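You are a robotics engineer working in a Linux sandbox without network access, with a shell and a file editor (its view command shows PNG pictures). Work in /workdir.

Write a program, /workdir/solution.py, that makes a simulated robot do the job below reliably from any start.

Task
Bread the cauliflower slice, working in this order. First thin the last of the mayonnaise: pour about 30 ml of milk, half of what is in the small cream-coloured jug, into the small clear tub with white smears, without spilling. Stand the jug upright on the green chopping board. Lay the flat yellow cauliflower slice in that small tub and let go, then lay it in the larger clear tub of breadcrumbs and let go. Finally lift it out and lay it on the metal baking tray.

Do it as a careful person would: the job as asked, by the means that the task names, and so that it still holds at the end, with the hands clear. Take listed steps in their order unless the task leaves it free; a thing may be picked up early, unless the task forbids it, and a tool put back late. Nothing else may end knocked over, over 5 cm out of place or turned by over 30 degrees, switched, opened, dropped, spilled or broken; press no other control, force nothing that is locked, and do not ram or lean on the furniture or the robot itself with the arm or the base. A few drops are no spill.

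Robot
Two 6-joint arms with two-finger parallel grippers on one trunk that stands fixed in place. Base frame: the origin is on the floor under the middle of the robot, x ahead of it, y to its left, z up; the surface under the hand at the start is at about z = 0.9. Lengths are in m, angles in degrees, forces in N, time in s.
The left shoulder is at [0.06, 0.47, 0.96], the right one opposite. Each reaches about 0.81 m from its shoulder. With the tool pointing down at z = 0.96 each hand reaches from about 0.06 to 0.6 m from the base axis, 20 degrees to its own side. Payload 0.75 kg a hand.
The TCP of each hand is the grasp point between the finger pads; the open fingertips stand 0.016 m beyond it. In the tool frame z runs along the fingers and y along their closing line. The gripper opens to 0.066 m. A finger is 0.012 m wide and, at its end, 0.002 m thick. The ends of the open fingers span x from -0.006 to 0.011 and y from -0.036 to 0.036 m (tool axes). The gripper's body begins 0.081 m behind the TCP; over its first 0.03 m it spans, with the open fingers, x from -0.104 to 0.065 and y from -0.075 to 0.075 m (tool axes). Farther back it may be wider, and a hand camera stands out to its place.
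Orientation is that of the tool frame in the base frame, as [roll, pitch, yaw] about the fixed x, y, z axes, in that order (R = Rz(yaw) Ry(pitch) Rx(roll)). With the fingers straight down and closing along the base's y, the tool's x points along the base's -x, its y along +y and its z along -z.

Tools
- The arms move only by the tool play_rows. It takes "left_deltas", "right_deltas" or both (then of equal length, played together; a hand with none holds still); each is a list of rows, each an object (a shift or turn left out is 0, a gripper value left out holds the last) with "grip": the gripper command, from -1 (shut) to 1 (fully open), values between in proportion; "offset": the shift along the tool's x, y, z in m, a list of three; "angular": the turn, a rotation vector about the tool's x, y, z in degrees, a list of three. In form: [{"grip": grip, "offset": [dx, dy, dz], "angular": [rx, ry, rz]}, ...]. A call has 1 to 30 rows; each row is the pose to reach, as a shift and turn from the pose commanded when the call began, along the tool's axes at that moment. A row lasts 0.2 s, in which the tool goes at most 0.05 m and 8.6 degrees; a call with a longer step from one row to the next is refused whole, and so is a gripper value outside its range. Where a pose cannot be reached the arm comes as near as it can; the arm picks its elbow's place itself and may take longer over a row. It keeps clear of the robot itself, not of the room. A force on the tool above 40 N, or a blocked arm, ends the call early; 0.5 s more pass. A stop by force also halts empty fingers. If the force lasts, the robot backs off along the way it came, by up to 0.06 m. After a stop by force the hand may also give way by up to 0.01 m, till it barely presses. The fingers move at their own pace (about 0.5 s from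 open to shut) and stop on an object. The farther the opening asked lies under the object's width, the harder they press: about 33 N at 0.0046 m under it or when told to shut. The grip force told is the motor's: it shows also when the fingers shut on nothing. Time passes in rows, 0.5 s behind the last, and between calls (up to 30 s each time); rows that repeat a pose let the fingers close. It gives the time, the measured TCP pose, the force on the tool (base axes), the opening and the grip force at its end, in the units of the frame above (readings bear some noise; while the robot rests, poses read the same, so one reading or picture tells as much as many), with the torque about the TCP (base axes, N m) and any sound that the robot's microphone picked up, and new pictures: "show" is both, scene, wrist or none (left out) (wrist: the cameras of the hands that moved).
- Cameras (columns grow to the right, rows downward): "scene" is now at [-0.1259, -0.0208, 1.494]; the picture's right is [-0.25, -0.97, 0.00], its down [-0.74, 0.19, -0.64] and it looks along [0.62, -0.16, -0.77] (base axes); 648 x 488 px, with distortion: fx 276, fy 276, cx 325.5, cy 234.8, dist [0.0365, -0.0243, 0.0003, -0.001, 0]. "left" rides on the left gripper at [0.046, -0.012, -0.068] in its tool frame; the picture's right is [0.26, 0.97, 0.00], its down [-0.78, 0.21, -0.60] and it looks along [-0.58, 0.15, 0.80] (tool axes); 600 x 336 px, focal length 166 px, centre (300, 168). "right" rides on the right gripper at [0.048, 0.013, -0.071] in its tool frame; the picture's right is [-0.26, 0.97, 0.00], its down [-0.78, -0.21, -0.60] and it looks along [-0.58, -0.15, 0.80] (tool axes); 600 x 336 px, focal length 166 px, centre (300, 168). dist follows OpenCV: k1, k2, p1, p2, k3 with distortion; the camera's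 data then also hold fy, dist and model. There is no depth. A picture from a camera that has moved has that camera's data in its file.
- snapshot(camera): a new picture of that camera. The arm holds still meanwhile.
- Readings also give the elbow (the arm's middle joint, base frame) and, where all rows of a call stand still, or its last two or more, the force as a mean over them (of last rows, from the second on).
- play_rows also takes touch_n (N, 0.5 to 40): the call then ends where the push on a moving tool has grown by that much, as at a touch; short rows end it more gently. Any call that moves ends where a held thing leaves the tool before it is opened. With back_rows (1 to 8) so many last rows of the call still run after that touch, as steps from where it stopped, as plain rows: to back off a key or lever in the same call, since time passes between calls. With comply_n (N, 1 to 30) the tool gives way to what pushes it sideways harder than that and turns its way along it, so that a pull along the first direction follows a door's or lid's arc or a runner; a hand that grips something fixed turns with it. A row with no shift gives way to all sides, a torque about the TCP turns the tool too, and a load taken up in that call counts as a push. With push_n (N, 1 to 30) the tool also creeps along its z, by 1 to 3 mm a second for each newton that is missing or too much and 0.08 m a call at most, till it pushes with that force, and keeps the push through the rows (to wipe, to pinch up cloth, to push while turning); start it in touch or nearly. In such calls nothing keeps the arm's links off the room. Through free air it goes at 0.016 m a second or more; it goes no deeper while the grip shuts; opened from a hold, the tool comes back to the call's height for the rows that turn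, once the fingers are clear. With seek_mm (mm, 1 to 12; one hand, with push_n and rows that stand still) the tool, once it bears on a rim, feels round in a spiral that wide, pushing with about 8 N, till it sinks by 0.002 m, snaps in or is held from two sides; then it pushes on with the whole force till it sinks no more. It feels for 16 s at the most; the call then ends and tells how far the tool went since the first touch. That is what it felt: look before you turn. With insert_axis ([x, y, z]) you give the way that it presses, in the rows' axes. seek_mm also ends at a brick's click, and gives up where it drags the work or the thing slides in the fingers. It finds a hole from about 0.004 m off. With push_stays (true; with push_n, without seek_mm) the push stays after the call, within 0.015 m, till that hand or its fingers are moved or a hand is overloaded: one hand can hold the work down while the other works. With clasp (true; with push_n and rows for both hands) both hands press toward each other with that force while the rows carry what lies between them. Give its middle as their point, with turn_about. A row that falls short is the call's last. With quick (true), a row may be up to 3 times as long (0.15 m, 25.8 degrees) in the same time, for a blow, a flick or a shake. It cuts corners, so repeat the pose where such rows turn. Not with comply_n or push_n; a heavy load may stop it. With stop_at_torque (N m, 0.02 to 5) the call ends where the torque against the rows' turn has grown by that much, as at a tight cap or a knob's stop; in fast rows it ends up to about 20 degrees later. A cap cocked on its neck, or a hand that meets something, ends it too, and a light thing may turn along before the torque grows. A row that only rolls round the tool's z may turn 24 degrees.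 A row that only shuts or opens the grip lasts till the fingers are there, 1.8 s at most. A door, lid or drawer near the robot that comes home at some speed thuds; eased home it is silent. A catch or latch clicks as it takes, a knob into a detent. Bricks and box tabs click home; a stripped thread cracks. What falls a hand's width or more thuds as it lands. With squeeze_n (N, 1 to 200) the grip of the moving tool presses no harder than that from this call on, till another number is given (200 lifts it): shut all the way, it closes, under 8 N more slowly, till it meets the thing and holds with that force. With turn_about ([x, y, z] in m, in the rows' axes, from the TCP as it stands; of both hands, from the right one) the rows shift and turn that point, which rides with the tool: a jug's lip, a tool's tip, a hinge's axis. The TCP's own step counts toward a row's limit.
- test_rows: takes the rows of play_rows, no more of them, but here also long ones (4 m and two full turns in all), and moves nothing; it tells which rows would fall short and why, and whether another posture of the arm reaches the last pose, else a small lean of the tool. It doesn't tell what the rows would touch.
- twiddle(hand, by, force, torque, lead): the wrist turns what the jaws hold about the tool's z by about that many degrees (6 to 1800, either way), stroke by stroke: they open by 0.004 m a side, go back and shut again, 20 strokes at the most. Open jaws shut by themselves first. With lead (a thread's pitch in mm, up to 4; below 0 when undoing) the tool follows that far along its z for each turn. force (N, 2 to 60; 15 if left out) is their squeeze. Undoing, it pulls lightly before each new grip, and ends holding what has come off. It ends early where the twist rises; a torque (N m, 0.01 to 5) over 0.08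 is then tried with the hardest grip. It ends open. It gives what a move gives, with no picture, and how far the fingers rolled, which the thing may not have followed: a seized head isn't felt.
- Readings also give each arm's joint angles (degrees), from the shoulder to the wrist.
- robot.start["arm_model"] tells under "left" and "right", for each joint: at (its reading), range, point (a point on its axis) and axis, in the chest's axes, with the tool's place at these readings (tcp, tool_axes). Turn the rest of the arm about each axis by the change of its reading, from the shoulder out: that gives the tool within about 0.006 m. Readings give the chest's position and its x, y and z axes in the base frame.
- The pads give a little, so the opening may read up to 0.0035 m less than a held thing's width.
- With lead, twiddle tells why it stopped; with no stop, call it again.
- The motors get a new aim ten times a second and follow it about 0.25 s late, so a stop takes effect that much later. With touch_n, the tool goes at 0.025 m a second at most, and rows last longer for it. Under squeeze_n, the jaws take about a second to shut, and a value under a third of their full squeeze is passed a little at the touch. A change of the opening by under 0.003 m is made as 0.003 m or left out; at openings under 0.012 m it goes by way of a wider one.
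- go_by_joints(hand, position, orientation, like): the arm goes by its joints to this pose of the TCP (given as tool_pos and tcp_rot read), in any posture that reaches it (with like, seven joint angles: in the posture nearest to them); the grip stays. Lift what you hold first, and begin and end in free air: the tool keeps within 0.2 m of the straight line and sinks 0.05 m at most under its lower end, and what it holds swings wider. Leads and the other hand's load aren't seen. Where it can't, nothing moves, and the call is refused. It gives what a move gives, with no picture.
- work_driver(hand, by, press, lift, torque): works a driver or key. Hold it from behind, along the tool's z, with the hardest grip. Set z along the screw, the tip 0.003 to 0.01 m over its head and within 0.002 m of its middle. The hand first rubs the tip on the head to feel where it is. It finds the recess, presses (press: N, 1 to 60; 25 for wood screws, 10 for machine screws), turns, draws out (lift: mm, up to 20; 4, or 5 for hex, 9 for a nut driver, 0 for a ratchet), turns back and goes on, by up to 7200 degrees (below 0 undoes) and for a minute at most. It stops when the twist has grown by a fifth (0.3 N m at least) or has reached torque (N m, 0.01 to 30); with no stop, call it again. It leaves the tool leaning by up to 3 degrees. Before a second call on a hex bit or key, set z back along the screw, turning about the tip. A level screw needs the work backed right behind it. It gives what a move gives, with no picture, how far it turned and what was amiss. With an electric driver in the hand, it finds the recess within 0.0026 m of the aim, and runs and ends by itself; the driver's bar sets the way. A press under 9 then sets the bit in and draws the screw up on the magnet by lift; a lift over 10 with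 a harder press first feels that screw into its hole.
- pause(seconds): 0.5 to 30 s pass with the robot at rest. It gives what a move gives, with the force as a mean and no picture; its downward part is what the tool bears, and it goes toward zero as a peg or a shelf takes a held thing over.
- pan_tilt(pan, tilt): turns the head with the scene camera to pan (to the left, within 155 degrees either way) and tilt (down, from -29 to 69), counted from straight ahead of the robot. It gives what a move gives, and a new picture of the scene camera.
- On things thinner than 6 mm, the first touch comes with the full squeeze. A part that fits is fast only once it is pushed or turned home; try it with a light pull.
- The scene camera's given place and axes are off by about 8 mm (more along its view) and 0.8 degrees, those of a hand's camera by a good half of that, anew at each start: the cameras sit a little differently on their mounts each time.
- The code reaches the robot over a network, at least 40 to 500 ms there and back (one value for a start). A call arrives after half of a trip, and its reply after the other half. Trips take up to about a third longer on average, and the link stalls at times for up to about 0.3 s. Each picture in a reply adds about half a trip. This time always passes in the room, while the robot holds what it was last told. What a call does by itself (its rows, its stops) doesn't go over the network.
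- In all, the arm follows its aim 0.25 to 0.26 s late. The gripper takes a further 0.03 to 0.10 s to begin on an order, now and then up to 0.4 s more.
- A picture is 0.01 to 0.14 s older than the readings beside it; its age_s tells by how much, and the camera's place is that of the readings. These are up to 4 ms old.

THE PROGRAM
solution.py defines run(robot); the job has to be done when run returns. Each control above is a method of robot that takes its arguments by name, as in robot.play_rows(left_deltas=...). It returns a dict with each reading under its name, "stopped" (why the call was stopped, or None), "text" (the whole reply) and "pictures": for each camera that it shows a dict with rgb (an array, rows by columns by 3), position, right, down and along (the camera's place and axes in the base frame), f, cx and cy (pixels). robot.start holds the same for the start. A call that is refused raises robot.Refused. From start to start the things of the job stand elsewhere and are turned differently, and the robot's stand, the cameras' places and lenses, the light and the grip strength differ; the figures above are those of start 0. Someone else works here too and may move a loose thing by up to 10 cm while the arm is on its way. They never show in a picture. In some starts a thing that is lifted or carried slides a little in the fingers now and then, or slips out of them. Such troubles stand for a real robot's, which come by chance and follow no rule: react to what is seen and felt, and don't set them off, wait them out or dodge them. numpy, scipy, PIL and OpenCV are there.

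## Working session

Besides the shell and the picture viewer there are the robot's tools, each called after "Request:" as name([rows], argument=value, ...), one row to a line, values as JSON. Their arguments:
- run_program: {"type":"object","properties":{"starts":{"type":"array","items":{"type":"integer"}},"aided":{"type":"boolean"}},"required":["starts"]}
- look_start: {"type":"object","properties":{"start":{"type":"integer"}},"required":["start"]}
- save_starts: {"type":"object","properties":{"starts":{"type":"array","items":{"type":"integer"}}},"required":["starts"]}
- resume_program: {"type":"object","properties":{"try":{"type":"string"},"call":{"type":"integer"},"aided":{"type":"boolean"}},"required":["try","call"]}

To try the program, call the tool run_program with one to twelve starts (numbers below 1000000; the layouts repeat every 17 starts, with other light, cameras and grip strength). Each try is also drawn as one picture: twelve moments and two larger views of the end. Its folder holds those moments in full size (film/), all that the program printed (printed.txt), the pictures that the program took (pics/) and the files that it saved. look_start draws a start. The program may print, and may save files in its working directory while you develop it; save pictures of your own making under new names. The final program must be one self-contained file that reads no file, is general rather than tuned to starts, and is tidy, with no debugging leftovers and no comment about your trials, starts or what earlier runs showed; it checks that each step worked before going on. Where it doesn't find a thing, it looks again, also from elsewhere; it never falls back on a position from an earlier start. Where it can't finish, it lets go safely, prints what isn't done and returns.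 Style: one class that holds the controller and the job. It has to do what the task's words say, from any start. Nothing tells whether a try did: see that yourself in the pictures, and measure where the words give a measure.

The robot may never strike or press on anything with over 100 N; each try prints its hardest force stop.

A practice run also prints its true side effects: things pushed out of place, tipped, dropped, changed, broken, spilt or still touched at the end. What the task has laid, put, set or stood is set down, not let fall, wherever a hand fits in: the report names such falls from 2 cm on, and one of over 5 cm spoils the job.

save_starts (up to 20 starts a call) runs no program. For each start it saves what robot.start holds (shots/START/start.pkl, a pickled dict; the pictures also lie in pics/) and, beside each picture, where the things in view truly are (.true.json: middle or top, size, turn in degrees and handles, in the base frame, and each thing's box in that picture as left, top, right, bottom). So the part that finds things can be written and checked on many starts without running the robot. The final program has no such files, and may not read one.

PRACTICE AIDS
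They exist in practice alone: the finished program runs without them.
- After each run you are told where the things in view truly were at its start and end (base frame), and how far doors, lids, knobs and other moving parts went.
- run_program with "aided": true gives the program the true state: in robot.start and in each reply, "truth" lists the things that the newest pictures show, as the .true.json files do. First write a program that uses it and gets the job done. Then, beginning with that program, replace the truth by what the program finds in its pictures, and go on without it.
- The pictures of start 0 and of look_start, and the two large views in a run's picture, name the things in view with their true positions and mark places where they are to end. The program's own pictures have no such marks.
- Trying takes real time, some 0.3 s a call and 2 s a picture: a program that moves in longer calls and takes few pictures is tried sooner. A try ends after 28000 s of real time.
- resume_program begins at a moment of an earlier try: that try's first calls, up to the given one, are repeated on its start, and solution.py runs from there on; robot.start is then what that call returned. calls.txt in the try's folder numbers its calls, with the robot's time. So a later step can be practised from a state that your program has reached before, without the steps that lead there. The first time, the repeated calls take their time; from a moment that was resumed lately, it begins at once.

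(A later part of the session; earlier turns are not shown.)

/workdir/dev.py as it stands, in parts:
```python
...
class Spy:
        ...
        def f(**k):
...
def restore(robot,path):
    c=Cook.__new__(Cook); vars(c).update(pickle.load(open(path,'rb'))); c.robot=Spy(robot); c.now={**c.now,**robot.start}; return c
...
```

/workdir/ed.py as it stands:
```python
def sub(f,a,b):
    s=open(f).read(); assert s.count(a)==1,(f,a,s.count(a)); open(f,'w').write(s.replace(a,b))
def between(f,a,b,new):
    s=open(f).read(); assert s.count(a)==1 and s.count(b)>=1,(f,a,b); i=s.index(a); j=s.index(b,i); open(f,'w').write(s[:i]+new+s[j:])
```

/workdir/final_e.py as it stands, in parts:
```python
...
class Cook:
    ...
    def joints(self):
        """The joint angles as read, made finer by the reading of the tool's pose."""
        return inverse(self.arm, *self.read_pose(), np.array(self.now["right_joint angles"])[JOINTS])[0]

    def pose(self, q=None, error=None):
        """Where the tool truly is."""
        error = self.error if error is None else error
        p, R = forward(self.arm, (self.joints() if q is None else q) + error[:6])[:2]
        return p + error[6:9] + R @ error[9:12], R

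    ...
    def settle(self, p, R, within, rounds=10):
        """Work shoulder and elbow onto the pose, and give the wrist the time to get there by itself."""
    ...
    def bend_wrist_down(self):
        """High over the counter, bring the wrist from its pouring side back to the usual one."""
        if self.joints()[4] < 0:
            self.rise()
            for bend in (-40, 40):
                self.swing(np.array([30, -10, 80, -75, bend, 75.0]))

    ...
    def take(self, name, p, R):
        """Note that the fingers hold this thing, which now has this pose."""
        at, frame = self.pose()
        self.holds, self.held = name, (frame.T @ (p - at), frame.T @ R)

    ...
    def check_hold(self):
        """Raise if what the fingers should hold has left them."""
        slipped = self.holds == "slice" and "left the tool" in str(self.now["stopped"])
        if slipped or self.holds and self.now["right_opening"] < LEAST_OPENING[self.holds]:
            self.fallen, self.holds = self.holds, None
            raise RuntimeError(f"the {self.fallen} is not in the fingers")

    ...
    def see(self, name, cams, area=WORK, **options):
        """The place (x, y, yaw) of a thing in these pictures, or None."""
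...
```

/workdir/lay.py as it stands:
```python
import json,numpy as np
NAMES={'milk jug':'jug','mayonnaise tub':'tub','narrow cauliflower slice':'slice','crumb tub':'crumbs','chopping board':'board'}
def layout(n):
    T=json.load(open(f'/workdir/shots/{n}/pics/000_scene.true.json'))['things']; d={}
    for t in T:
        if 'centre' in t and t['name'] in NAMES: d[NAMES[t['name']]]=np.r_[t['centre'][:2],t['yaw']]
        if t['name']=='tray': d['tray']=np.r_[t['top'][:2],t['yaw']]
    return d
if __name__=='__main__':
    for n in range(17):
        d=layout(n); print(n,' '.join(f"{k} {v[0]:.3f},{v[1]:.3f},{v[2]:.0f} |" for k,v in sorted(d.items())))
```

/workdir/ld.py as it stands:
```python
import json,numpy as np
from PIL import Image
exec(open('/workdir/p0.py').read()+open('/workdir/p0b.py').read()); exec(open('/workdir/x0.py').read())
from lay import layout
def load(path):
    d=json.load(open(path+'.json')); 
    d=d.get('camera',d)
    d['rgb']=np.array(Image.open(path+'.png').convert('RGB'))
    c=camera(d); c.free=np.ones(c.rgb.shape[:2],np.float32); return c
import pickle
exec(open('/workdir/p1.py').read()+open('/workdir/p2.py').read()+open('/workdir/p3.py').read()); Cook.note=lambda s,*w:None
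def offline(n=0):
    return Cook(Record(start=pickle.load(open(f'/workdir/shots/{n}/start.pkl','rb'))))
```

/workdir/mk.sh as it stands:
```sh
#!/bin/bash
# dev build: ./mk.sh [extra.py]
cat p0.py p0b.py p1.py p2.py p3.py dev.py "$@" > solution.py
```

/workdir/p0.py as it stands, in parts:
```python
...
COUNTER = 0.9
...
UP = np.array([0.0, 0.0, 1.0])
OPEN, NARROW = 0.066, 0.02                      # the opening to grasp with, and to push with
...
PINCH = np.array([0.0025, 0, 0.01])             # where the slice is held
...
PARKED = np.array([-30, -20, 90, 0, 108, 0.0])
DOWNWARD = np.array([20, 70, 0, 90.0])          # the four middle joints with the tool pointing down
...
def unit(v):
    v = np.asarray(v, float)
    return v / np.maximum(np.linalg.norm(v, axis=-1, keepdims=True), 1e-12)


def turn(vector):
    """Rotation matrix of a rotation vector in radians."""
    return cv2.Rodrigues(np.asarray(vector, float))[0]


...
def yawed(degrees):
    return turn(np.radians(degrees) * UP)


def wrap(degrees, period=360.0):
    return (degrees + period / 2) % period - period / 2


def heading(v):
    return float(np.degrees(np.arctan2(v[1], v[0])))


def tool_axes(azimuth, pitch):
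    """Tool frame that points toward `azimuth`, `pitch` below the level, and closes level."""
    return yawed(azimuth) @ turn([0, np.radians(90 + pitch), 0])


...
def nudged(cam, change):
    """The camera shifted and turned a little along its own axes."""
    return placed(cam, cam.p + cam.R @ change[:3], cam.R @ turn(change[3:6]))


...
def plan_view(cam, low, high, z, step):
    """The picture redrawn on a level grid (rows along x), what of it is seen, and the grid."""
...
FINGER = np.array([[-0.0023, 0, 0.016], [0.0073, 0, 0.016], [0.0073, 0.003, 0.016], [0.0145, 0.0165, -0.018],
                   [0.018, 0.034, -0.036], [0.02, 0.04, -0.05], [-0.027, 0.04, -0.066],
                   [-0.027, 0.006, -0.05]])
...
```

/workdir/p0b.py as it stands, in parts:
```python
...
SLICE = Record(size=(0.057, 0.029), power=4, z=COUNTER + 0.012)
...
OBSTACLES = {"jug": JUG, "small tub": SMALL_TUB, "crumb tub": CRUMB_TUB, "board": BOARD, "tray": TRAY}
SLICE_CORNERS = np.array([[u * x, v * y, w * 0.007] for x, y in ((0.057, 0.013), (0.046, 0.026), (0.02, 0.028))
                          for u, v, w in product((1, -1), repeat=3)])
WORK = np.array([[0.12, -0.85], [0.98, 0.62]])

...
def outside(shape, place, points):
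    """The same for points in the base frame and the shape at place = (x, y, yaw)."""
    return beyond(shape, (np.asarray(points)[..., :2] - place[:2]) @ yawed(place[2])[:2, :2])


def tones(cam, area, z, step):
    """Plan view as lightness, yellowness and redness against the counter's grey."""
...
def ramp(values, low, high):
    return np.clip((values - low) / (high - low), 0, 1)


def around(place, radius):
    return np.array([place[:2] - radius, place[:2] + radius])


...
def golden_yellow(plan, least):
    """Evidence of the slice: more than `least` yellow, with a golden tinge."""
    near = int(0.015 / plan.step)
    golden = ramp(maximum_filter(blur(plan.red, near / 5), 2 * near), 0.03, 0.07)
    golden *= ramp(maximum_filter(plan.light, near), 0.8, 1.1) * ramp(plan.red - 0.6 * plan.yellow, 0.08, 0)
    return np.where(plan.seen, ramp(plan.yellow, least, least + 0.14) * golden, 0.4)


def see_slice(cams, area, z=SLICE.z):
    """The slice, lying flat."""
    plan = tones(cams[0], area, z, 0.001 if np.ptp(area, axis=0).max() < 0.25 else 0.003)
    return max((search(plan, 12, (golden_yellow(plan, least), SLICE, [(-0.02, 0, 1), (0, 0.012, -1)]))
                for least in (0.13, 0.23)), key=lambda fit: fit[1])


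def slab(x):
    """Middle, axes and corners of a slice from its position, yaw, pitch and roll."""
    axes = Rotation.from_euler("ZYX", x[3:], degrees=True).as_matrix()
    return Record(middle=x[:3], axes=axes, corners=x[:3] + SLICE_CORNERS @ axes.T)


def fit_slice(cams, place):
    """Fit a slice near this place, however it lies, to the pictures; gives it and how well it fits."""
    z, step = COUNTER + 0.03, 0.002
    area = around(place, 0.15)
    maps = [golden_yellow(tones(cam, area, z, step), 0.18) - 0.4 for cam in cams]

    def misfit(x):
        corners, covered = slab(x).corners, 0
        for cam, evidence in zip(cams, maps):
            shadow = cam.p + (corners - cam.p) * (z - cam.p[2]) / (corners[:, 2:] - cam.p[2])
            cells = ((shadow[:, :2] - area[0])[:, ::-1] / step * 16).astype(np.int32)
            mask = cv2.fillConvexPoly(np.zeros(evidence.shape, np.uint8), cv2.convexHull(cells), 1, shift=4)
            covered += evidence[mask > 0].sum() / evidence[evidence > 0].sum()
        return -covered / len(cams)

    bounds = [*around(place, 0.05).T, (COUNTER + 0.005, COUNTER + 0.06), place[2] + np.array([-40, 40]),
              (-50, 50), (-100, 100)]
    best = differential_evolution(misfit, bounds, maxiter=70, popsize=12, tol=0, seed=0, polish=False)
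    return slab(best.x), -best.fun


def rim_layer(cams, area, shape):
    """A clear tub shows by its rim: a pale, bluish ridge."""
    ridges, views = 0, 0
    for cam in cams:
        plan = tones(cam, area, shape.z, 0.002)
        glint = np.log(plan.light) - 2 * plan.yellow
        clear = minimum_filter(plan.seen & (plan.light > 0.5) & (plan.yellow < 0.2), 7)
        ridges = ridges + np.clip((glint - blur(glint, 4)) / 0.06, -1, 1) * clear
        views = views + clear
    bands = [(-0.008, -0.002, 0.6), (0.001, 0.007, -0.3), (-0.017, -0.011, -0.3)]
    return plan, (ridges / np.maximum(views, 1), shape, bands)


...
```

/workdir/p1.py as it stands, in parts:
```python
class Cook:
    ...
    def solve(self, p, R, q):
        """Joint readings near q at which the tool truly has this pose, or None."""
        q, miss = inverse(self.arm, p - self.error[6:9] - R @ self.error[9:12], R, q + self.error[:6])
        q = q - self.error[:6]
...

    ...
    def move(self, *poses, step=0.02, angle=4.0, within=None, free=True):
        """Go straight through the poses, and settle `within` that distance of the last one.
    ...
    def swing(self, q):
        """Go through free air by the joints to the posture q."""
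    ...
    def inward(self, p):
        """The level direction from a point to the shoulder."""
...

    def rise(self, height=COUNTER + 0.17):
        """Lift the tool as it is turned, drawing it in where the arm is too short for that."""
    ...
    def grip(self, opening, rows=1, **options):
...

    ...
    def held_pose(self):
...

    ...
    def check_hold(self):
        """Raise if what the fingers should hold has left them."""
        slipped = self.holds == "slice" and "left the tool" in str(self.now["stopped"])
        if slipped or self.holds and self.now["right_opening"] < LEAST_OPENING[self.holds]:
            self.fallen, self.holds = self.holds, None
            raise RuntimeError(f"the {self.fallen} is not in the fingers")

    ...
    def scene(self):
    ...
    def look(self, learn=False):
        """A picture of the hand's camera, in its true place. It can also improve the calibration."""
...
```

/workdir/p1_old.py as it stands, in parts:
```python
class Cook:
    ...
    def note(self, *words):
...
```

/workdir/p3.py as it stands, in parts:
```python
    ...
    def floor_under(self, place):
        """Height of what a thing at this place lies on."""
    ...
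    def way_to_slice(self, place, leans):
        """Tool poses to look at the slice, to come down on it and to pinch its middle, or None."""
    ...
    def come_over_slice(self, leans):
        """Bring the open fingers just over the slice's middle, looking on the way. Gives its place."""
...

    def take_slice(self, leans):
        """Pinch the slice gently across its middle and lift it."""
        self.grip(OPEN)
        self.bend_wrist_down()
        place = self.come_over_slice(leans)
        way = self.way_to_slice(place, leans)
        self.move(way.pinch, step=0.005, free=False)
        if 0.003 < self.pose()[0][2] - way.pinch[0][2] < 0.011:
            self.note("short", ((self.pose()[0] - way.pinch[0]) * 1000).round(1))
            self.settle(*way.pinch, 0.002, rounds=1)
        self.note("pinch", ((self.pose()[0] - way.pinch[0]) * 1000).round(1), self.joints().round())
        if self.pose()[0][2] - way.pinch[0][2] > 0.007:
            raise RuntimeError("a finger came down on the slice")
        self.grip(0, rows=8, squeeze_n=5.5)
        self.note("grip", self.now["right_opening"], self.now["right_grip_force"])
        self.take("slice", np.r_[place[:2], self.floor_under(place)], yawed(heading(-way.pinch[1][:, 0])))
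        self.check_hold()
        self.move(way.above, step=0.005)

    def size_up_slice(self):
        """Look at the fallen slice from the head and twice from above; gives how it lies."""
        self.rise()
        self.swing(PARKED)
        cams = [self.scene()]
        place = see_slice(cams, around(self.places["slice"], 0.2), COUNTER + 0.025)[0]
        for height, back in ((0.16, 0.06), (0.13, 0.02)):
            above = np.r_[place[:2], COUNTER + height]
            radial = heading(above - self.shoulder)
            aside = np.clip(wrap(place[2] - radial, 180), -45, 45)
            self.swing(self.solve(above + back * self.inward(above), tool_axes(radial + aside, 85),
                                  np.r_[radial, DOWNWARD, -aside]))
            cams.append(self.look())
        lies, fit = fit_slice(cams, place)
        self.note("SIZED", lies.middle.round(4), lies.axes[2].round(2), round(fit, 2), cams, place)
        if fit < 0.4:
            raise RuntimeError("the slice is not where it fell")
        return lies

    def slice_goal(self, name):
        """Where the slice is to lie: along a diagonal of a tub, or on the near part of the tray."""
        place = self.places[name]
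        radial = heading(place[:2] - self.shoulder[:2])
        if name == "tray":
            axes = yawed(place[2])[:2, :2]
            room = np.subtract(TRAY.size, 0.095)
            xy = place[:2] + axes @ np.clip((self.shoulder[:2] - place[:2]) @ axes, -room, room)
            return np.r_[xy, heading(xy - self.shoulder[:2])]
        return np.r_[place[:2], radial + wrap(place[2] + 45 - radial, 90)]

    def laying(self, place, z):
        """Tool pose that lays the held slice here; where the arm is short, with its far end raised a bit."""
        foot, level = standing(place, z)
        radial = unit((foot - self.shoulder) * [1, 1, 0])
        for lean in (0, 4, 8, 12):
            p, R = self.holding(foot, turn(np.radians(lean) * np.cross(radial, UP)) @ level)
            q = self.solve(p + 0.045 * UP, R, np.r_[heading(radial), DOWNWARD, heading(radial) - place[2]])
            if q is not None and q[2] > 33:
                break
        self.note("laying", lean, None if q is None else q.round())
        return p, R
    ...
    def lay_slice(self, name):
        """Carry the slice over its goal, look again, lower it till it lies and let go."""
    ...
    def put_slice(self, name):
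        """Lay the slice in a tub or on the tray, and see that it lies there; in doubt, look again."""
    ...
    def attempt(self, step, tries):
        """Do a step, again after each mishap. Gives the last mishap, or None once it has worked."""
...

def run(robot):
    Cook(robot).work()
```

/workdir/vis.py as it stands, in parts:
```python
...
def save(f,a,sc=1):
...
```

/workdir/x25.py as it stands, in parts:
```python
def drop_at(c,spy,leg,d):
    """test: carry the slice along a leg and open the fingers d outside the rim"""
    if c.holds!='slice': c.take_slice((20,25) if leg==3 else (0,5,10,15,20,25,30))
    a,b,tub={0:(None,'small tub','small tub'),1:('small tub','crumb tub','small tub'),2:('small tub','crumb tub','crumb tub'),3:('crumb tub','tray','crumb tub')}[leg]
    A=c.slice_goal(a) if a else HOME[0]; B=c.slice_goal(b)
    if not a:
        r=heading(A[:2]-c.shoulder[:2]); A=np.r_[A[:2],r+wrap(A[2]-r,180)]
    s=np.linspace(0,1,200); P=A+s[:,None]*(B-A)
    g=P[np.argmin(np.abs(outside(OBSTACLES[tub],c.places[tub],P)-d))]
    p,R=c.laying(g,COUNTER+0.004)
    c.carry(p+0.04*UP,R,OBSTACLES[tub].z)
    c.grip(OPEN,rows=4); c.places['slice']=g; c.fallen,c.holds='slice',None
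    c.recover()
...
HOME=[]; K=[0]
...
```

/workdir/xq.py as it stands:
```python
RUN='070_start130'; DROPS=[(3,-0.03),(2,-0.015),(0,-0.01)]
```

```bash
cd /workdir; cat > t44.py <<'E'
from ld import *
import glob,sys,time
np.set_printoptions(suppress=True,linewidth=200,precision=3)
from multiprocessing import Pool
def one(f):
    d=pickle.load(open(f,'rb')); cams=[Record(**c) for c in d['cams']]; t=d['truth']
    t0=time.time(); lies,fit=fit_slice(cams,d['place']); row=[]
    for c in cams[:3]:
        a=around(d['place'],0.11); plan=tones(c,a,COUNTER+.03,0.002); rgb=plan_view(c,*a,COUNTER+.03,0.002)[0]; e=np.dstack([golden_yellow(plan,.18)*255]*3)
        sh=c.p+(lies.corners-c.p)*(COUNTER+.03-c.p[2])/(lies.corners[:,2:]-c.p[2]); cells=((sh[:,:2]-a[0])[:,::-1]/.002*2).astype(np.int32)
        for im in (rgb,e):
            im=cv2.resize(im[:110,:110].astype(np.uint8),None,fx=2,fy=2); cv2.polylines(im,[cv2.convexHull(cells)],True,(255,0,255)); row.append(im)
    return np.hstack(row),f"{f[5:]} fit {fit:.2f} err {(1000*(lies.middle-t['centre'])).round()} n {lies.axes[2].round(2)} tilt {np.degrees(np.arccos(abs(lies.axes[2,2]))):.0f}/{t['tilt']} yaw {wrap(heading(lies.axes[:,0])-t['yaw'],180):.0f} z {lies.corners[:,2].min():.3f} {lies.corners[:,2].max():.3f} {t['foot_top_z']} {time.time()-t0:.1f}s"
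fs=sorted(f for a in sys.argv[1:] for f in glob.glob(f'runs/{a}*/drop*.pkl'))
with Pool(4) as P: r=P.map(one,fs)
print('\n'.join(x[1] for x in r)); Image.fromarray(np.vstack([x[0] for x in r[-5:]])).save('v/a.png')
E
python t44.py 078 079
```

```text
078_start130/drop1.pkl fit 0.93 err [ 1.  1. -1.] n [-0.12  0.23  0.97] tilt 15/3 yaw -2 z 0.895 0.932 [0.903, 0.927] 9.8s
078_start130/drop2.pkl fit 0.93 err [-5.  4.  2.] n [-0.03  0.14  0.99] tilt 8/2 yaw 2 z 0.904 0.928 [0.904, 0.923] 9.0s
078_start130/drop3.pkl fit 0.94 err [-1.  2. -4.] n [-0.09  0.07  0.99] tilt 6/0 yaw 1 z 0.931 0.957 [0.94, 0.956] 9.1s
079_start130/drop1.pkl fit 0.70 err [  6.   4. -17.] n [0.42 0.36 0.84] tilt 33/27 yaw -6 z 0.883 0.952 [0.897, 0.973] 10.0s
```

View /workdir/v/a.png

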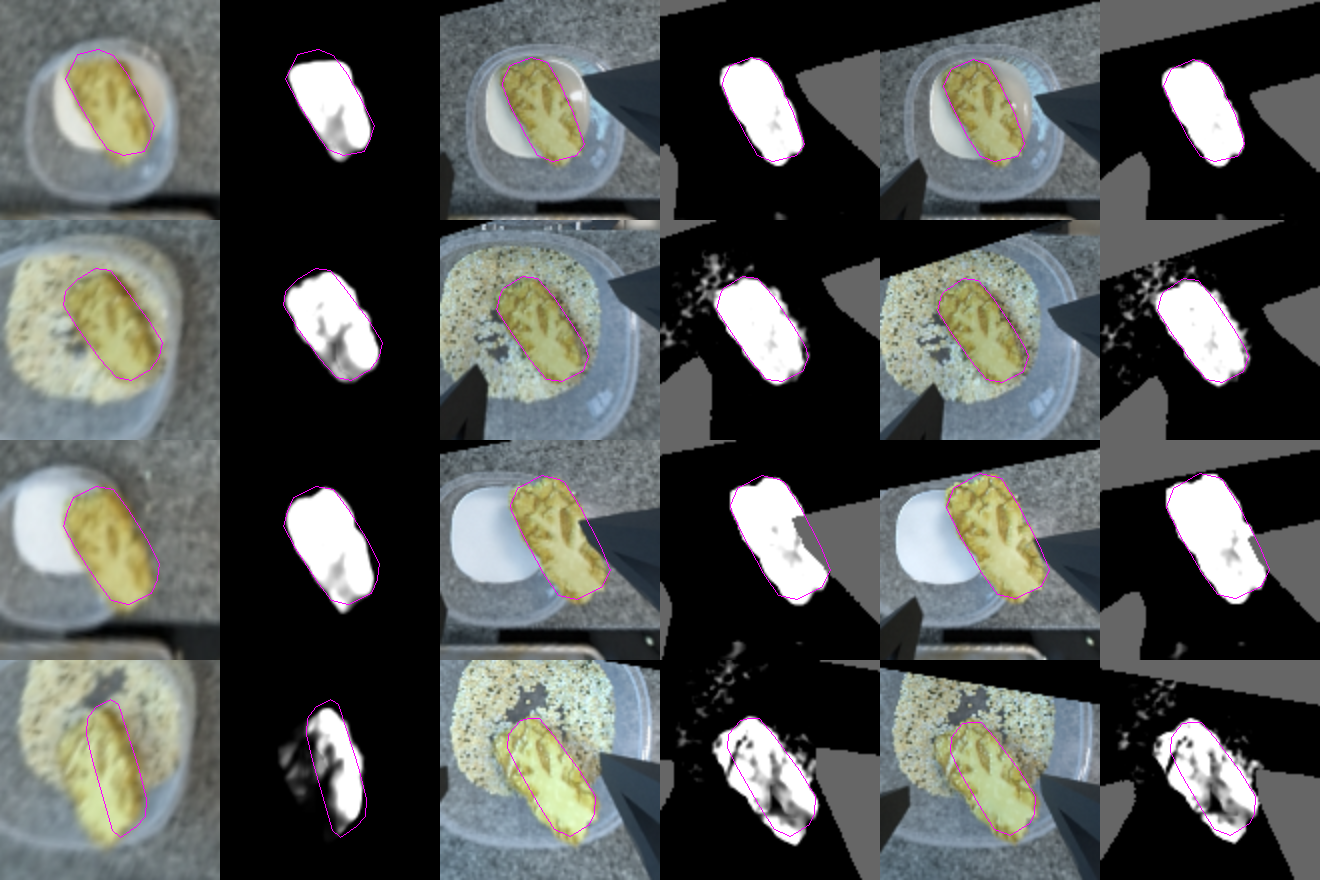

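```bash
cd /workdir; cat > t45.py <<'E'
from ld import *
import glob,sys
rows=[]
for f in ['runs/078_start130/drop1.pkl','runs/078_start130/drop2.pkl','runs/079_start130/drop1.pkl']:
    d=pickle.load(open(f,'rb')); cams=[Record(**c) for c in d['cams']]; row=[]
    for c in cams[:2]:
        a=around(d['place'],0.11); plan=tones(c,a,COUNTER+.03,0.002)
        for v in (plan.yellow/0.6,plan.red/0.3+0.5,plan.light/2):
            row.append(cv2.resize(cv2.applyColorMap(np.clip(v[:110,:110]*255,0,255).astype(np.uint8),cv2.COLORMAP_TURBO)[...,::-1],None,fx=2,fy=2))
    rows.append(np.hstack(row))
bar=cv2.applyColorMap(np.tile(np.linspace(0,255,1320),(14,1)).astype(np.uint8),cv2.COLORMAP_TURBO)[...,::-1].copy(); bar[:,::220]=0
Image.fromarray(np.vstack(rows+[bar])).save('v/a.png')
E
python t45.py
```

```text
(no output)
```

View /workdir/v/a.png

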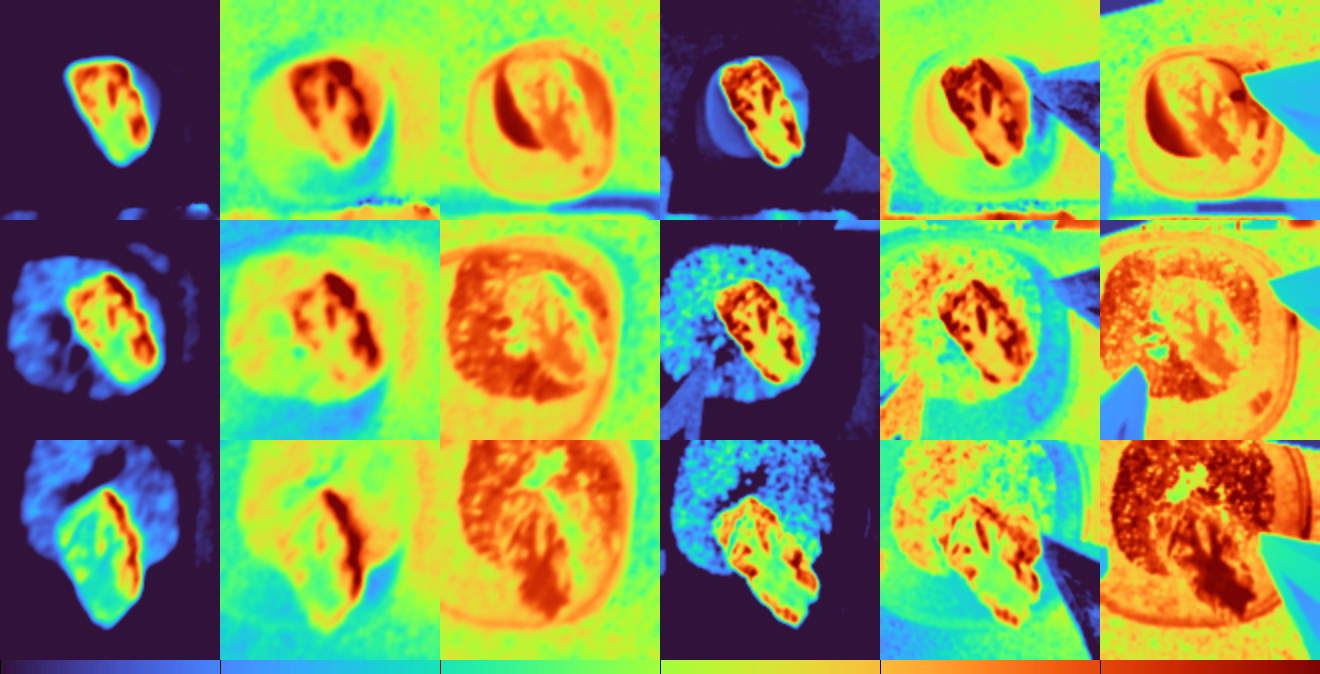

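```bash
cd /workdir; cp p0b_e.py p0b.py; python - <<'E'
from ed import *
sub('p0b.py','def rim_layer(','''def slab(x):
    """Middle, axes and corners of a slice from its position, yaw, pitch, roll and taper."""
    axes = yawed(x[3]) @ turn([0, np.radians(x[4]), 0]) @ turn([np.radians(x[5]), 0, 0])
    corners = SLICE_CORNERS * (1 + np.outer(SLICE_CORNERS[:, 0], [0, x[6], 0]))
    return Record(middle=x[:3], axes=axes, corners=x[:3] + corners @ axes.T)


def fit_slice(cams, place):
    """Fit a slice near this place, however it lies, to the pictures; gives it and how well it fits."""
    area, z, step = around(place, 0.15), COUNTER + 0.03, 0.002
    plans = [tones(cam, area, z, step) for cam in cams]
    maps = [np.where(plan.seen, ramp(plan.yellow, 0.1, 0.28) * ramp(maximum_filter(plan.light, 5), 0.85, 1.1),
                     0.4).astype(np.float32) for plan in plans]

    def misfit(x):
        corners, contrast = slab(x).corners, 0
        for cam, yellow in zip(cams, maps):
            shadow = cam.p + (corners - cam.p) * (z - cam.p[2]) / (corners[:, 2:] - cam.p[2])
            hull = cv2.convexHull(((shadow[:, :2] - area[0])[:, ::-1] / step * 16).astype(np.int32))
            inside = cv2.fillConvexPoly(np.zeros(yellow.shape, np.uint8), hull, 1, shift=4)
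            band = cv2.dilate(inside, np.ones((9, 9))) - inside
            contrast += cv2.mean(yellow, inside)[0] - cv2.mean(yellow, band)[0]
        return 10 * max(COUNTER - corners[:, 2].min(), 0) - contrast / len(cams)

    bounds = [*around(place, 0.05).T, (COUNTER + 0.005, COUNTER + 0.06), place[2] + np.array([-40, 40]),
              (-50, 50), (-100, 100), (-4, 4)]
    best = differential_evolution(misfit, bounds, maxiter=90, popsize=12, tol=0, seed=0, polish=False)
    return slab(best.x), -best.fun


def rim_layer(''')
sub('p0b.py','WORK = np.array(','''SLICE_CORNERS = np.vstack([np.array(list(product((1, -1), repeat=3))) * [x, y, 0.007]
                           for x, y in ((0.059, 0.012), (0.047, 0.025), (0.02, 0.028))])
WORK = np.array(''')
E
sed -i 's/golden_yellow(plan,.18)/(ramp(plan.yellow,0.1,0.28)*ramp(maximum_filter(plan.light,5),0.85,1.1)*plan.seen)/' t44.py; python t44.py 078 079
```

```text
078_start130/drop1.pkl fit 0.86 err [ 0.  2. -0.] n [-0.1  -0.02  0.99] tilt 6/3 yaw -0 z 0.902 0.928 [0.903, 0.927] 20.8s
078_start130/drop2.pkl fit 0.72 err [-4.  5.  3.] n [-0.02 -0.11  0.99] tilt 6/2 yaw 3 z 0.906 0.928 [0.904, 0.923] 20.5s
078_start130/drop3.pkl fit 0.84 err [ 0.  2. -4.] n [-0.05  0.06  1.  ] tilt 5/0 yaw -1 z 0.934 0.956 [0.94, 0.956] 21.2s
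079_start130/drop1.pkl fit 0.71 err [ 1.  3. -4.] n [ 0.31 -0.32  0.9 ] tilt 26/27 yaw -4 z 0.901 0.958 [0.897, 0.973] 21.0s
```

View /workdir/v/a.png

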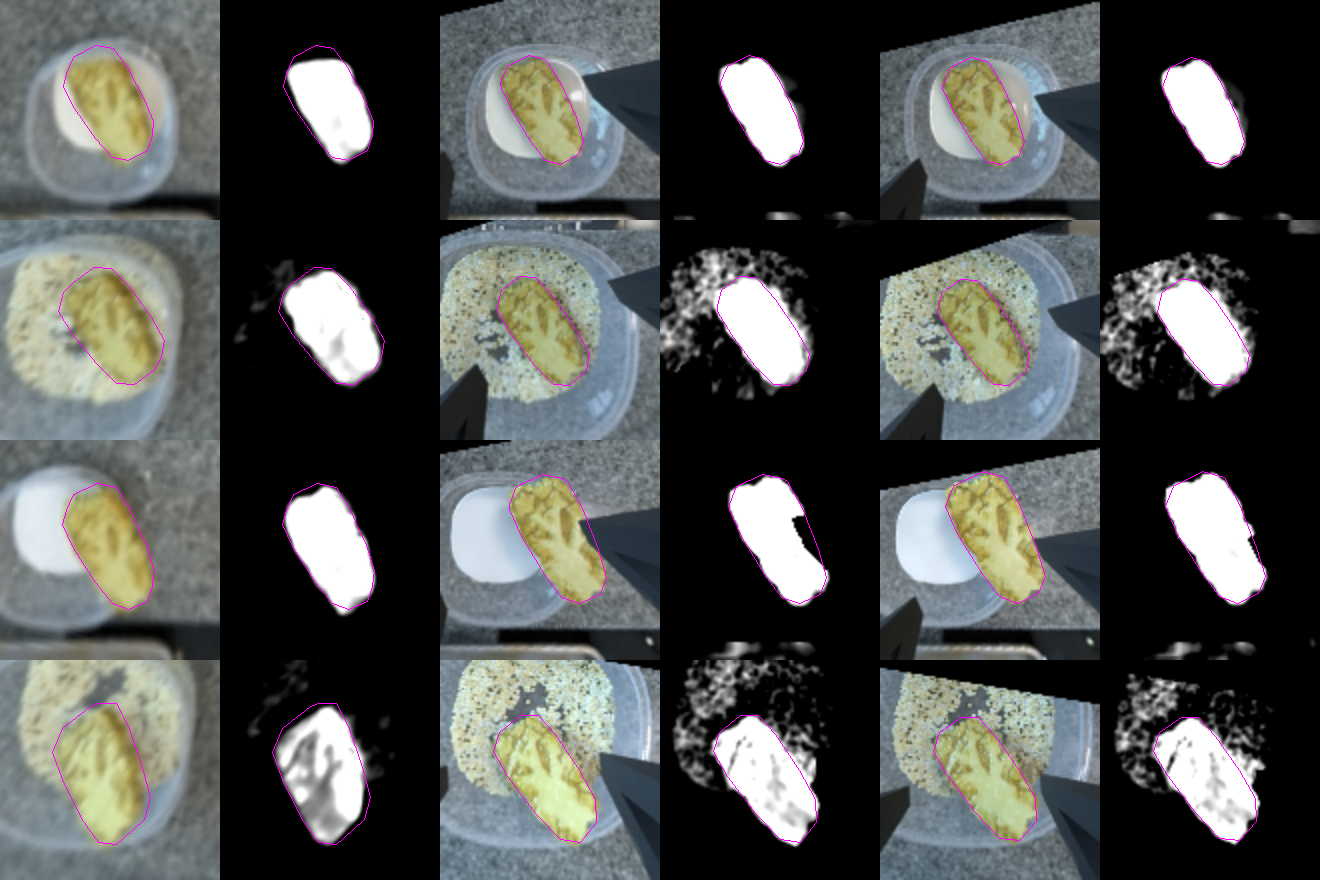

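```bash
cd /workdir; grep -n "def check_hold" -A8 p1.py; python - <<'E'
from ed import *
sub('p0b.py','maxiter=90, popsize=12','maxiter=80, popsize=10')
sub('p1.py','''            self.fallen, self.holds = self.holds, None
''','''            if self.holds == "slice":
                self.places["slice"] = np.r_[self.held_pose()[0][:2], 0]
            self.fallen, self.holds = self.holds, None
''')
between('p3.py','    def size_up_slice(','    def slice_goal(','''    def size_up_slice(self):
        """Look at the fallen slice from the head and twice from above; gives how it lies, or None."""
        self.rise()
        self.swing(PARKED)
        cams = [self.scene()]
        place = see_slice(cams, around(self.places["slice"], 0.2), COUNTER + 0.025)[0]
        above = np.r_[place[:2], COUNTER + 0.13]
        radial = heading(above - self.shoulder)
        aside = np.clip(wrap(place[2] - radial, 180), -45, 45)
        for back, up in ((0.07, 0.03), (0.03, 0)):
            q = self.solve(above + back * self.inward(above) + up * UP, tool_axes(radial + aside, 85),
                           np.r_[radial, DOWNWARD, -aside])
            if q is None:
                return None
            self.swing(q)
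            cams.append(self.look())
        lies, fit = fit_slice(cams, place)
        self.note("SIZED", lies.middle.round(4), lies.axes[2].round(2), round(fit, 2), cams, place)
        return lies if fit > 0.45 else None

    def topple_slice(self, lies, tub):
        """Push a slice that stands on its edge over, away from the tub's rim. Tells whether it could."""
        shape, top = OBSTACLES[tub], lies.corners[:, 2].max()
        away = unit(np.cross(lies.axes[:, 0], UP))
        edge = lies.middle + SLICE.size[1] * lies.axes[:, 1] * np.sign(lies.axes[2, 1])
        here, there = outside(shape, self.places[tub], [lies.middle, lies.middle + 0.01 * away])
        away *= np.sign(here * (there - here))
        tip = max(top - 0.02, shape.z + 0.003 if abs(here) < 0.05 else 0)
        way = self.way_to_slice(np.r_[edge[:2], heading(away)], (0, 5, 10, 15))
        if way is None or tip > top - 0.004:
            return False
        self.note("TOPPLE", edge.round(3), away.round(2), round(tip, 3))
        R = way.pinch[1]
        p = np.r_[edge[:2], tip] - R @ FINGER[:2].mean(0)
        self.swing(self.solve(p - 0.03 * away + 0.07 * UP, R, way.posture))
        self.grip(NARROW, rows=3)
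        self.move((p - 0.03 * away, R), step=0.008, within=0.002)
        self.move((p + 0.035 * away, R), (p + 0.035 * away + 0.06 * UP, R), step=0.005, free=False)
        self.grip(OPEN, rows=3)
        return True

    def lift_leaning_slice(self, lies):
        """Pinch a slice that leans or lies on a rim, with the hand leaning part of the way with it."""
        radial = heading(lies.middle - self.shoulder)
        aside = wrap(heading(lies.axes[:, 0]) - radial, 180)
        along = lies.axes[:, 0] * np.sign(lies.axes[:, 0] @ yawed(radial + aside)[:, 0])
        normal = lies.axes[:, 2] * np.sign(lies.axes[2, 2])
        axes = np.c_[along, np.cross(normal, along), normal]
        pitch, roll = -np.arcsin(along[2]), np.arctan2(axes[2, 1], axes[2, 2])
        R = yawed(radial + aside) @ turn([0, pitch / 2, 0]) @ turn([np.clip(roll, -0.45, 0.45), 0, 0])
        R = R @ tool_axes(0, 90)
        p = lies.middle - R @ PINCH
        self.note("LEVEL", np.degrees([pitch, roll]).round())
        self.swing(self.solve(p - 0.04 * R[:, 2] + 0.04 * UP, R, np.r_[radial, DOWNWARD, -aside]))
        self.move((p - 0.03 * R[:, 2], R), step=0.008, within=0.002)
        self.move((p, R), step=0.005, free=False)
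        self.pinch(lies.middle - 0.008 * normal, axes)
        self.move((p + 0.015 * UP, R), step=0.005)

    def level_slice(self):
        """See how the fallen slice lies, and get it to lie flat if it doesn't."""
        self.grip(OPEN)
        for _ in range(3):
            lies = self.size_up_slice()
            if lies is None or lies.middle[2] < COUNTER + 0.021:
                break
            tub = min(self.places.keys() & {"small tub", "crumb tub"},
                      key=lambda name: outside(OBSTACLES[name], self.places[name], lies.middle))
            if abs(lies.axes[2, 1]) < 0.6 or not self.topple_slice(lies, tub):
                self.lift_leaning_slice(lies)
                self.lay_slice(tub)
                break
        self.fallen = None

''')
sub('p3.py','''        self.grip(0, rows=8, squeeze_n=5.5)
''','''        self.PINCHHERE
''')
s=open('p3.py').read(); i=s.index('        self.PINCHHERE'); print(s[i-500:i+600])
E
```

```text
225:    def check_hold(self):
226-        """Raise if what the fingers should hold has left them."""
227-        slipped = self.holds == "slice" and "left the tool" in str(self.now["stopped"])
228-        if slipped or self.holds and self.now["right_opening"] < LEAST_OPENING[self.holds]:
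229-            self.fallen, self.holds = self.holds, None
230-            raise RuntimeError(f"the {self.fallen} is not in the fingers")
231-
232-    # ------------------------------------------------------------ cameras and calibration
233-
y_to_slice(place, leans)
        self.move(way.pinch, step=0.005, free=False)
        if 0.003 < self.pose()[0][2] - way.pinch[0][2] < 0.011:
            self.note("short", ((self.pose()[0] - way.pinch[0]) * 1000).round(1))
            self.settle(*way.pinch, 0.002, rounds=1)
        self.note("pinch", ((self.pose()[0] - way.pinch[0]) * 1000).round(1), self.joints().round())
        if self.pose()[0][2] - way.pinch[0][2] > 0.007:
            raise RuntimeError("a finger came down on the slice")
        self.PINCHHERE
        self.note("grip", self.now["right_opening"], self.now["right_grip_force"])
        self.take("slice", np.r_[place[:2], self.floor_under(place)], yawed(heading(-way.pinch[1][:, 0])))
        self.check_hold()
        self.move(way.above, step=0.005)

    def size_up_slice(self):
        """Look at the fallen slice from the head and twice from above; gives how it lies, or None."""
        self.rise()
        self.swing(PARKED)
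        cams = [self.scene()]
        place = see_slice(cams, around(self.places["slice"], 0.2), COUNTER + 0.025)[0]
        above = np.r_[p
```

```bash
cd /workdir; python - <<'E'
from ed import *
between('p3.py','    def take_slice(','    def size_up_slice(','''    def take_slice(self, leans):
        """Pinch the slice across its middle and lift it."""
        self.grip(OPEN)
        self.bend_wrist_down()
        if self.fallen == "slice":
            self.level_slice()
            self.fallen = None
        place = self.come_over_slice(leans)
        way = self.way_to_slice(place, leans)
        self.pinch(*way.pinch, np.r_[place[:2], self.floor_under(place)], yawed(heading(-way.pinch[1][:, 0])))
        self.move(way.above, step=0.005)

    def pinch(self, p, R, foot, axes):
        """Come down to the pose p, R and close gently on the slice, which has this foot and these axes."""
        self.move((p, R), step=0.005, free=False)
        if 0.003 < self.pose()[0][2] - p[2] < 0.011:
            self.settle(p, R, 0.002, rounds=1)
        self.note("pinch", ((self.pose()[0] - p) * 1000).round(1), self.joints().round())
        if self.pose()[0][2] - p[2] > 0.007:
            raise RuntimeError("a finger came down on the slice")
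        self.grip(0, rows=8, squeeze_n=5.5)
        self.note("grip", self.now["right_opening"], self.now["right_grip_force"])
        self.take("slice", foot, axes)
        self.check_hold()

''')
sub('p3.py','''        self.move((p, R), step=0.005, free=False)
        self.pinch(lies.middle - 0.008 * normal, axes)
''','''        self.pinch(p, R, lies.middle - 0.008 * normal, axes)
''')
between('p3.py','    def level_slice(','    def slice_goal(','''    def level_slice(self):
        """See how the fallen slice lies, and get it to lie flat if it doesn't."""
        for _ in range(3):
            lies = self.size_up_slice()
            if lies is None or lies.middle[2] < COUNTER + 0.021:
                return
            tub = min((name for name in ("small tub", "crumb tub") if name in self.places),
                      key=lambda name: outside(OBSTACLES[name], self.places[name], lies.middle))
            if abs(lies.axes[2, 1]) < 0.6 or not self.topple_slice(lies, tub):
                self.lift_leaning_slice(lies)
                return self.lay_slice(tub)

''')
between('x25.py','def run(robot):','NOTHING','') if 0 else None
s=open('x25.py').read(); s=s[:s.index('def run(robot):')]+'''def run(robot):
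    c=restore(robot,f'/workdir/runs/{RUN}/state3.pkl'); spy=c.robot
    HOME.append(c.places['slice']); c.see('crumb tub',[nudged(c.map,c.scene_error)])
    for k,(leg,d) in enumerate(DROPS):
        m=c.attempt(lambda:drop_at(c,spy,leg,d),4)
        if m: print('STUCK',m); return
        print('DROP',leg,d)
    print('END',c.attempt(lambda:c.put_slice('tray'),4))
'''
s=s.replace("    if c.holds!='slice': c.take_slice((20,25) if leg==3 else (0,5,10,15,20,25,30))\n","    if c.holds!='slice': c.take_slice((20,25) if leg==3 else (0,5,10,15,20,25,30))\n")
open('x25.py','w').write(s)
E
echo "RUN='070_start130'; DROPS=[(0,0.012),(3,-0.03),(0,-0.02),(2,-0.01)]" > xq.py; ./mk.sh xq.py x25.py
```

```text
(no output)
```

Request:
resume_program(try="070_start130", call=117, aided=true)

```text
start 130: the program crashed; ended at 198 s after 3 calls; force stops 0; side effects: none; picture: runs/080_start130/film.png
truly, at the start (base frame, m): milk jug middle [0.518, -0.04, 0.95], turned 0.0 degrees; mayonnaise tub middle [0.42, -0.17, 0.92], turned -90.0 degrees; chopping board top [0.378, 0.273, 0.907], turned 10.0 degrees; narrow cauliflower slice middle [0.375, -0.038, 0.908], turned -171.0 degrees; mayo tub top [0.42, -0.17, 0.904], turned -90.0 degrees; crumb tub top [0.333, -0.421, 0.904], turned -2.0 degrees; tray top [0.67, -0.25, 0.904], turned -90.0 degrees; crumb tub middle [0.333, -0.421, 0.926], turned -2.0 degrees; chopping board middle [0.378, 0.273, 0.903], turned 10.0 degrees; top right drawer unit drawer middle [0.459, -0.4, 0.781], slid to 0.0 (shut 0.0, open 0.475)
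truly, at the end (base frame, m): milk jug middle [0.32, 0.233, 0.957], turned 63.0 degrees; mayonnaise tub middle [0.42, -0.17, 0.92], turned -90.0 degrees; narrow cauliflower slice middle [0.375, -0.038, 0.908], turned -171.0 degrees; mayo tub top [0.42, -0.17, 0.904], turned -90.0 degrees; crumb tub top [0.333, -0.421, 0.904], turned -2.0 degrees; tray top [0.67, -0.25, 0.904], turned -90.0 degrees; kitchen scale tare button middle [0.534, 0.855, 0.919], slid to -0.0 (shut 0.0, open 0.002); chopping board middle [0.378, 0.273, 0.903], turned 10.0 degrees
truly, parts that move: top right drawer unit drawer slides from 0 (shut) to 475 (open) mm: 0 at the start, 0 to 0 on the way, 0 at the end; kitchen scale tare button slides from 0 (shut) to 2 (open) mm: -0 at the start, -0 to -0 on the way, -0 at the end
Traceback (most recent call last):
  File "solution.py", line 1721, in run
    m=c.attempt(lambda:drop_at(c,spy,leg,d),4)
  File "solution.py", line 1633, in attempt
    return step()
  File "solution.py", line 1721, in <lambda>
    m=c.attempt(lambda:drop_at(c,spy,leg,d),4)
                       ~~~~~~~^^^^^^^^^^^^^
  File "solution.py", line 1694, in drop_at
    if c.holds!='slice': c.take_slice((20,25) if leg==3 else (0,5,10,15,20,25,30))
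                         ~~~~~~~~~~~~^^^^^^^^^^^^^^^^^^^^^^^^^^^^^^^^^^^^^^^^^^^^^
  File "solution.py", line 1406, in take_slice
    if self.fallen == "slice":
       ^^^^^^^^^^^
AttributeError: 'Cook' object has no attribute 'fallen'
```

```bash
cd /workdir; sed -i "s/spy=c.robot$/spy=c.robot; c.fallen=None/" x25.py; ./mk.sh xq.py x25.py
```

```text
(no output)
```

Request:
resume_program(try="070_start130", call=117, aided=true)

```text
start 130: the program ran to its end; ended at 627 s after 248 calls; force stops 0; side effects: none; picture: runs/081_start130/film.png
truly, at the start (base frame, m): milk jug middle [0.518, -0.04, 0.95], turned 0.0 degrees; mayonnaise tub middle [0.42, -0.17, 0.92], turned -90.0 degrees; chopping board top [0.378, 0.273, 0.907], turned 10.0 degrees; narrow cauliflower slice middle [0.375, -0.038, 0.908], turned -171.0 degrees; mayo tub top [0.42, -0.17, 0.904], turned -90.0 degrees; crumb tub top [0.333, -0.421, 0.904], turned -2.0 degrees; tray top [0.67, -0.25, 0.904], turned -90.0 degrees; crumb tub middle [0.333, -0.421, 0.926], turned -2.0 degrees; chopping board middle [0.378, 0.273, 0.903], turned 10.0 degrees; top right drawer unit drawer middle [0.459, -0.4, 0.781], slid to 0.0 (shut 0.0, open 0.475)
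truly, at the end (base frame, m): milk jug middle [0.32, 0.233, 0.957], turned 63.0 degrees; mayonnaise tub middle [0.417, -0.175, 0.92], turned -91.0 degrees; narrow cauliflower slice middle [0.628, -0.355, 0.912], turned -168.0 degrees; mayo tub top [0.417, -0.175, 0.904], turned -91.0 degrees; crumb tub top [0.332, -0.416, 0.904], turned -1.0 degrees; tray top [0.67, -0.25, 0.904], turned -90.0 degrees; baking tray middle [0.67, -0.25, 0.909], turned -90.0 degrees; top right drawer unit drawer middle [0.459, -0.4, 0.781], slid to 0.0 (shut 0.0, open 0.475); crumb tub middle [0.332, -0.416, 0.926], turned -1.0 degrees; jar of pasta sauce middle [0.87, -0.24, 0.979], turned -80.0 degrees; lid middle [0.87, -0.24, 1.054], turned -80.0 degrees; breadcrumb canister lid middle [0.9, -0.13, 1.019], turned -100.0 degrees; breadcrumb canister middle [0.9, -0.13, 0.96], turned -100.0 degrees; second right drawer unit drawer middle [0.459, -0.4, 0.637], slid to 0.0 (shut 0.0, open 0.475); herb jar lid middle [0.73, 0.05, 1.028], turned -90.0 degrees; kitchen scale tare button middle [0.534, 0.855, 0.919], slid to -0.0 (shut 0.0, open 0.002)
truly, parts that move: top right drawer unit drawer slides from 0 (shut) to 475 (open) mm: 0 at the start, 0 to 0 on the way, 0 at the end; kitchen scale tare button slides from 0 (shut) to 2 (open) mm: -0 at the start, -0 to -0 on the way, -0 at the end; right base cupboard door turns from 0 (shut) to 108 (open) degrees: 0 at the start, 0 to 0 on the way, 0 at the end; second right drawer unit drawer slides from 0 (shut) to 475 (open) mm: 0 at the start, 0 to 0 on the way, 0 at the end
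203.4 ROOM 0.9 0.0057
DROP 0 0.012
SIZED [ 0.3793 -0.0853  0.9283] [-0.04 -0.9   0.43] 0.84 true ([0.379, -0.086, 0.93], -167.0, 65, [0.898, 0.962], [0.015, 0.227])
TOPPLE [ 0.383 -0.097  0.954] [-0.22  0.97 -0.  ] 0.941
SIZED [ 0.3694 -0.0494  0.9087] [-0.03  0.02  1.  ] 0.83 true ([0.371, -0.05, 0.908], -166.0, 180, [0.9, 0.916], [0.051, 0.263])
273.7 ROOM 0.9 0.0021
291.7 MISHAP the slice is not in the fingers
SIZED [ 0.3647 -0.0498  0.91  ] [-0.05  0.01  1.  ] 0.89 true ([0.367, -0.051, 0.908], -144.0, 180, [0.9, 0.916], [0.051, 0.261])
314.4 ROOM 0.9 -0.0033
314.4 PUSH [ 0.364 -0.051 34.018] [0.058 0.039 0.   ] 0 0.0087
339.4 ROOM 0.9 0.003
357.4 MISHAP the slice is not in the fingers
SIZED [ 0.4231 -0.0238  0.9087] [-0.02  0.01  1.  ] 0.85 true ([0.423, -0.025, 0.908], -163.0, 180, [0.9, 0.916], [0.071, 0.294])
380.2 ROOM 0.9 0.0039
DROP 3 -0.03
SIZED [ 0.3556 -0.4105  0.9152] [0.07 0.03 1.  ] 0.77 true ([0.358, -0.416, 0.914], -124.0, 178, [0.904, 0.923], [0.175, -0.073])
DROP 0 -0.02
SIZED [ 0.4006 -0.1096  0.9447] [-0.02  0.07  1.  ] 0.83 true ([0.4, -0.112, 0.948], -149.0, 180, [0.94, 0.956], [-0.015, 0.205])
LEVEL [1. 4.]
DROP 2 -0.01
SIZED [ 0.3648 -0.3237  0.9585] [-0.04  0.01  1.  ] 0.86 true ([0.366, -0.326, 0.96], -134.0, 179, [0.951, 0.969], [0.084, -0.011])
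LEVEL [2. 0.]
575.9 MISHAP the slice is not in the fingers
SIZED [ 0.3197 -0.4149  0.9181] [ 0.1  -0.03  0.99] 0.72 true ([0.326, -0.42, 0.913], -133.0, 180, [0.905, 0.921], [0.185, -0.096])
END None
```

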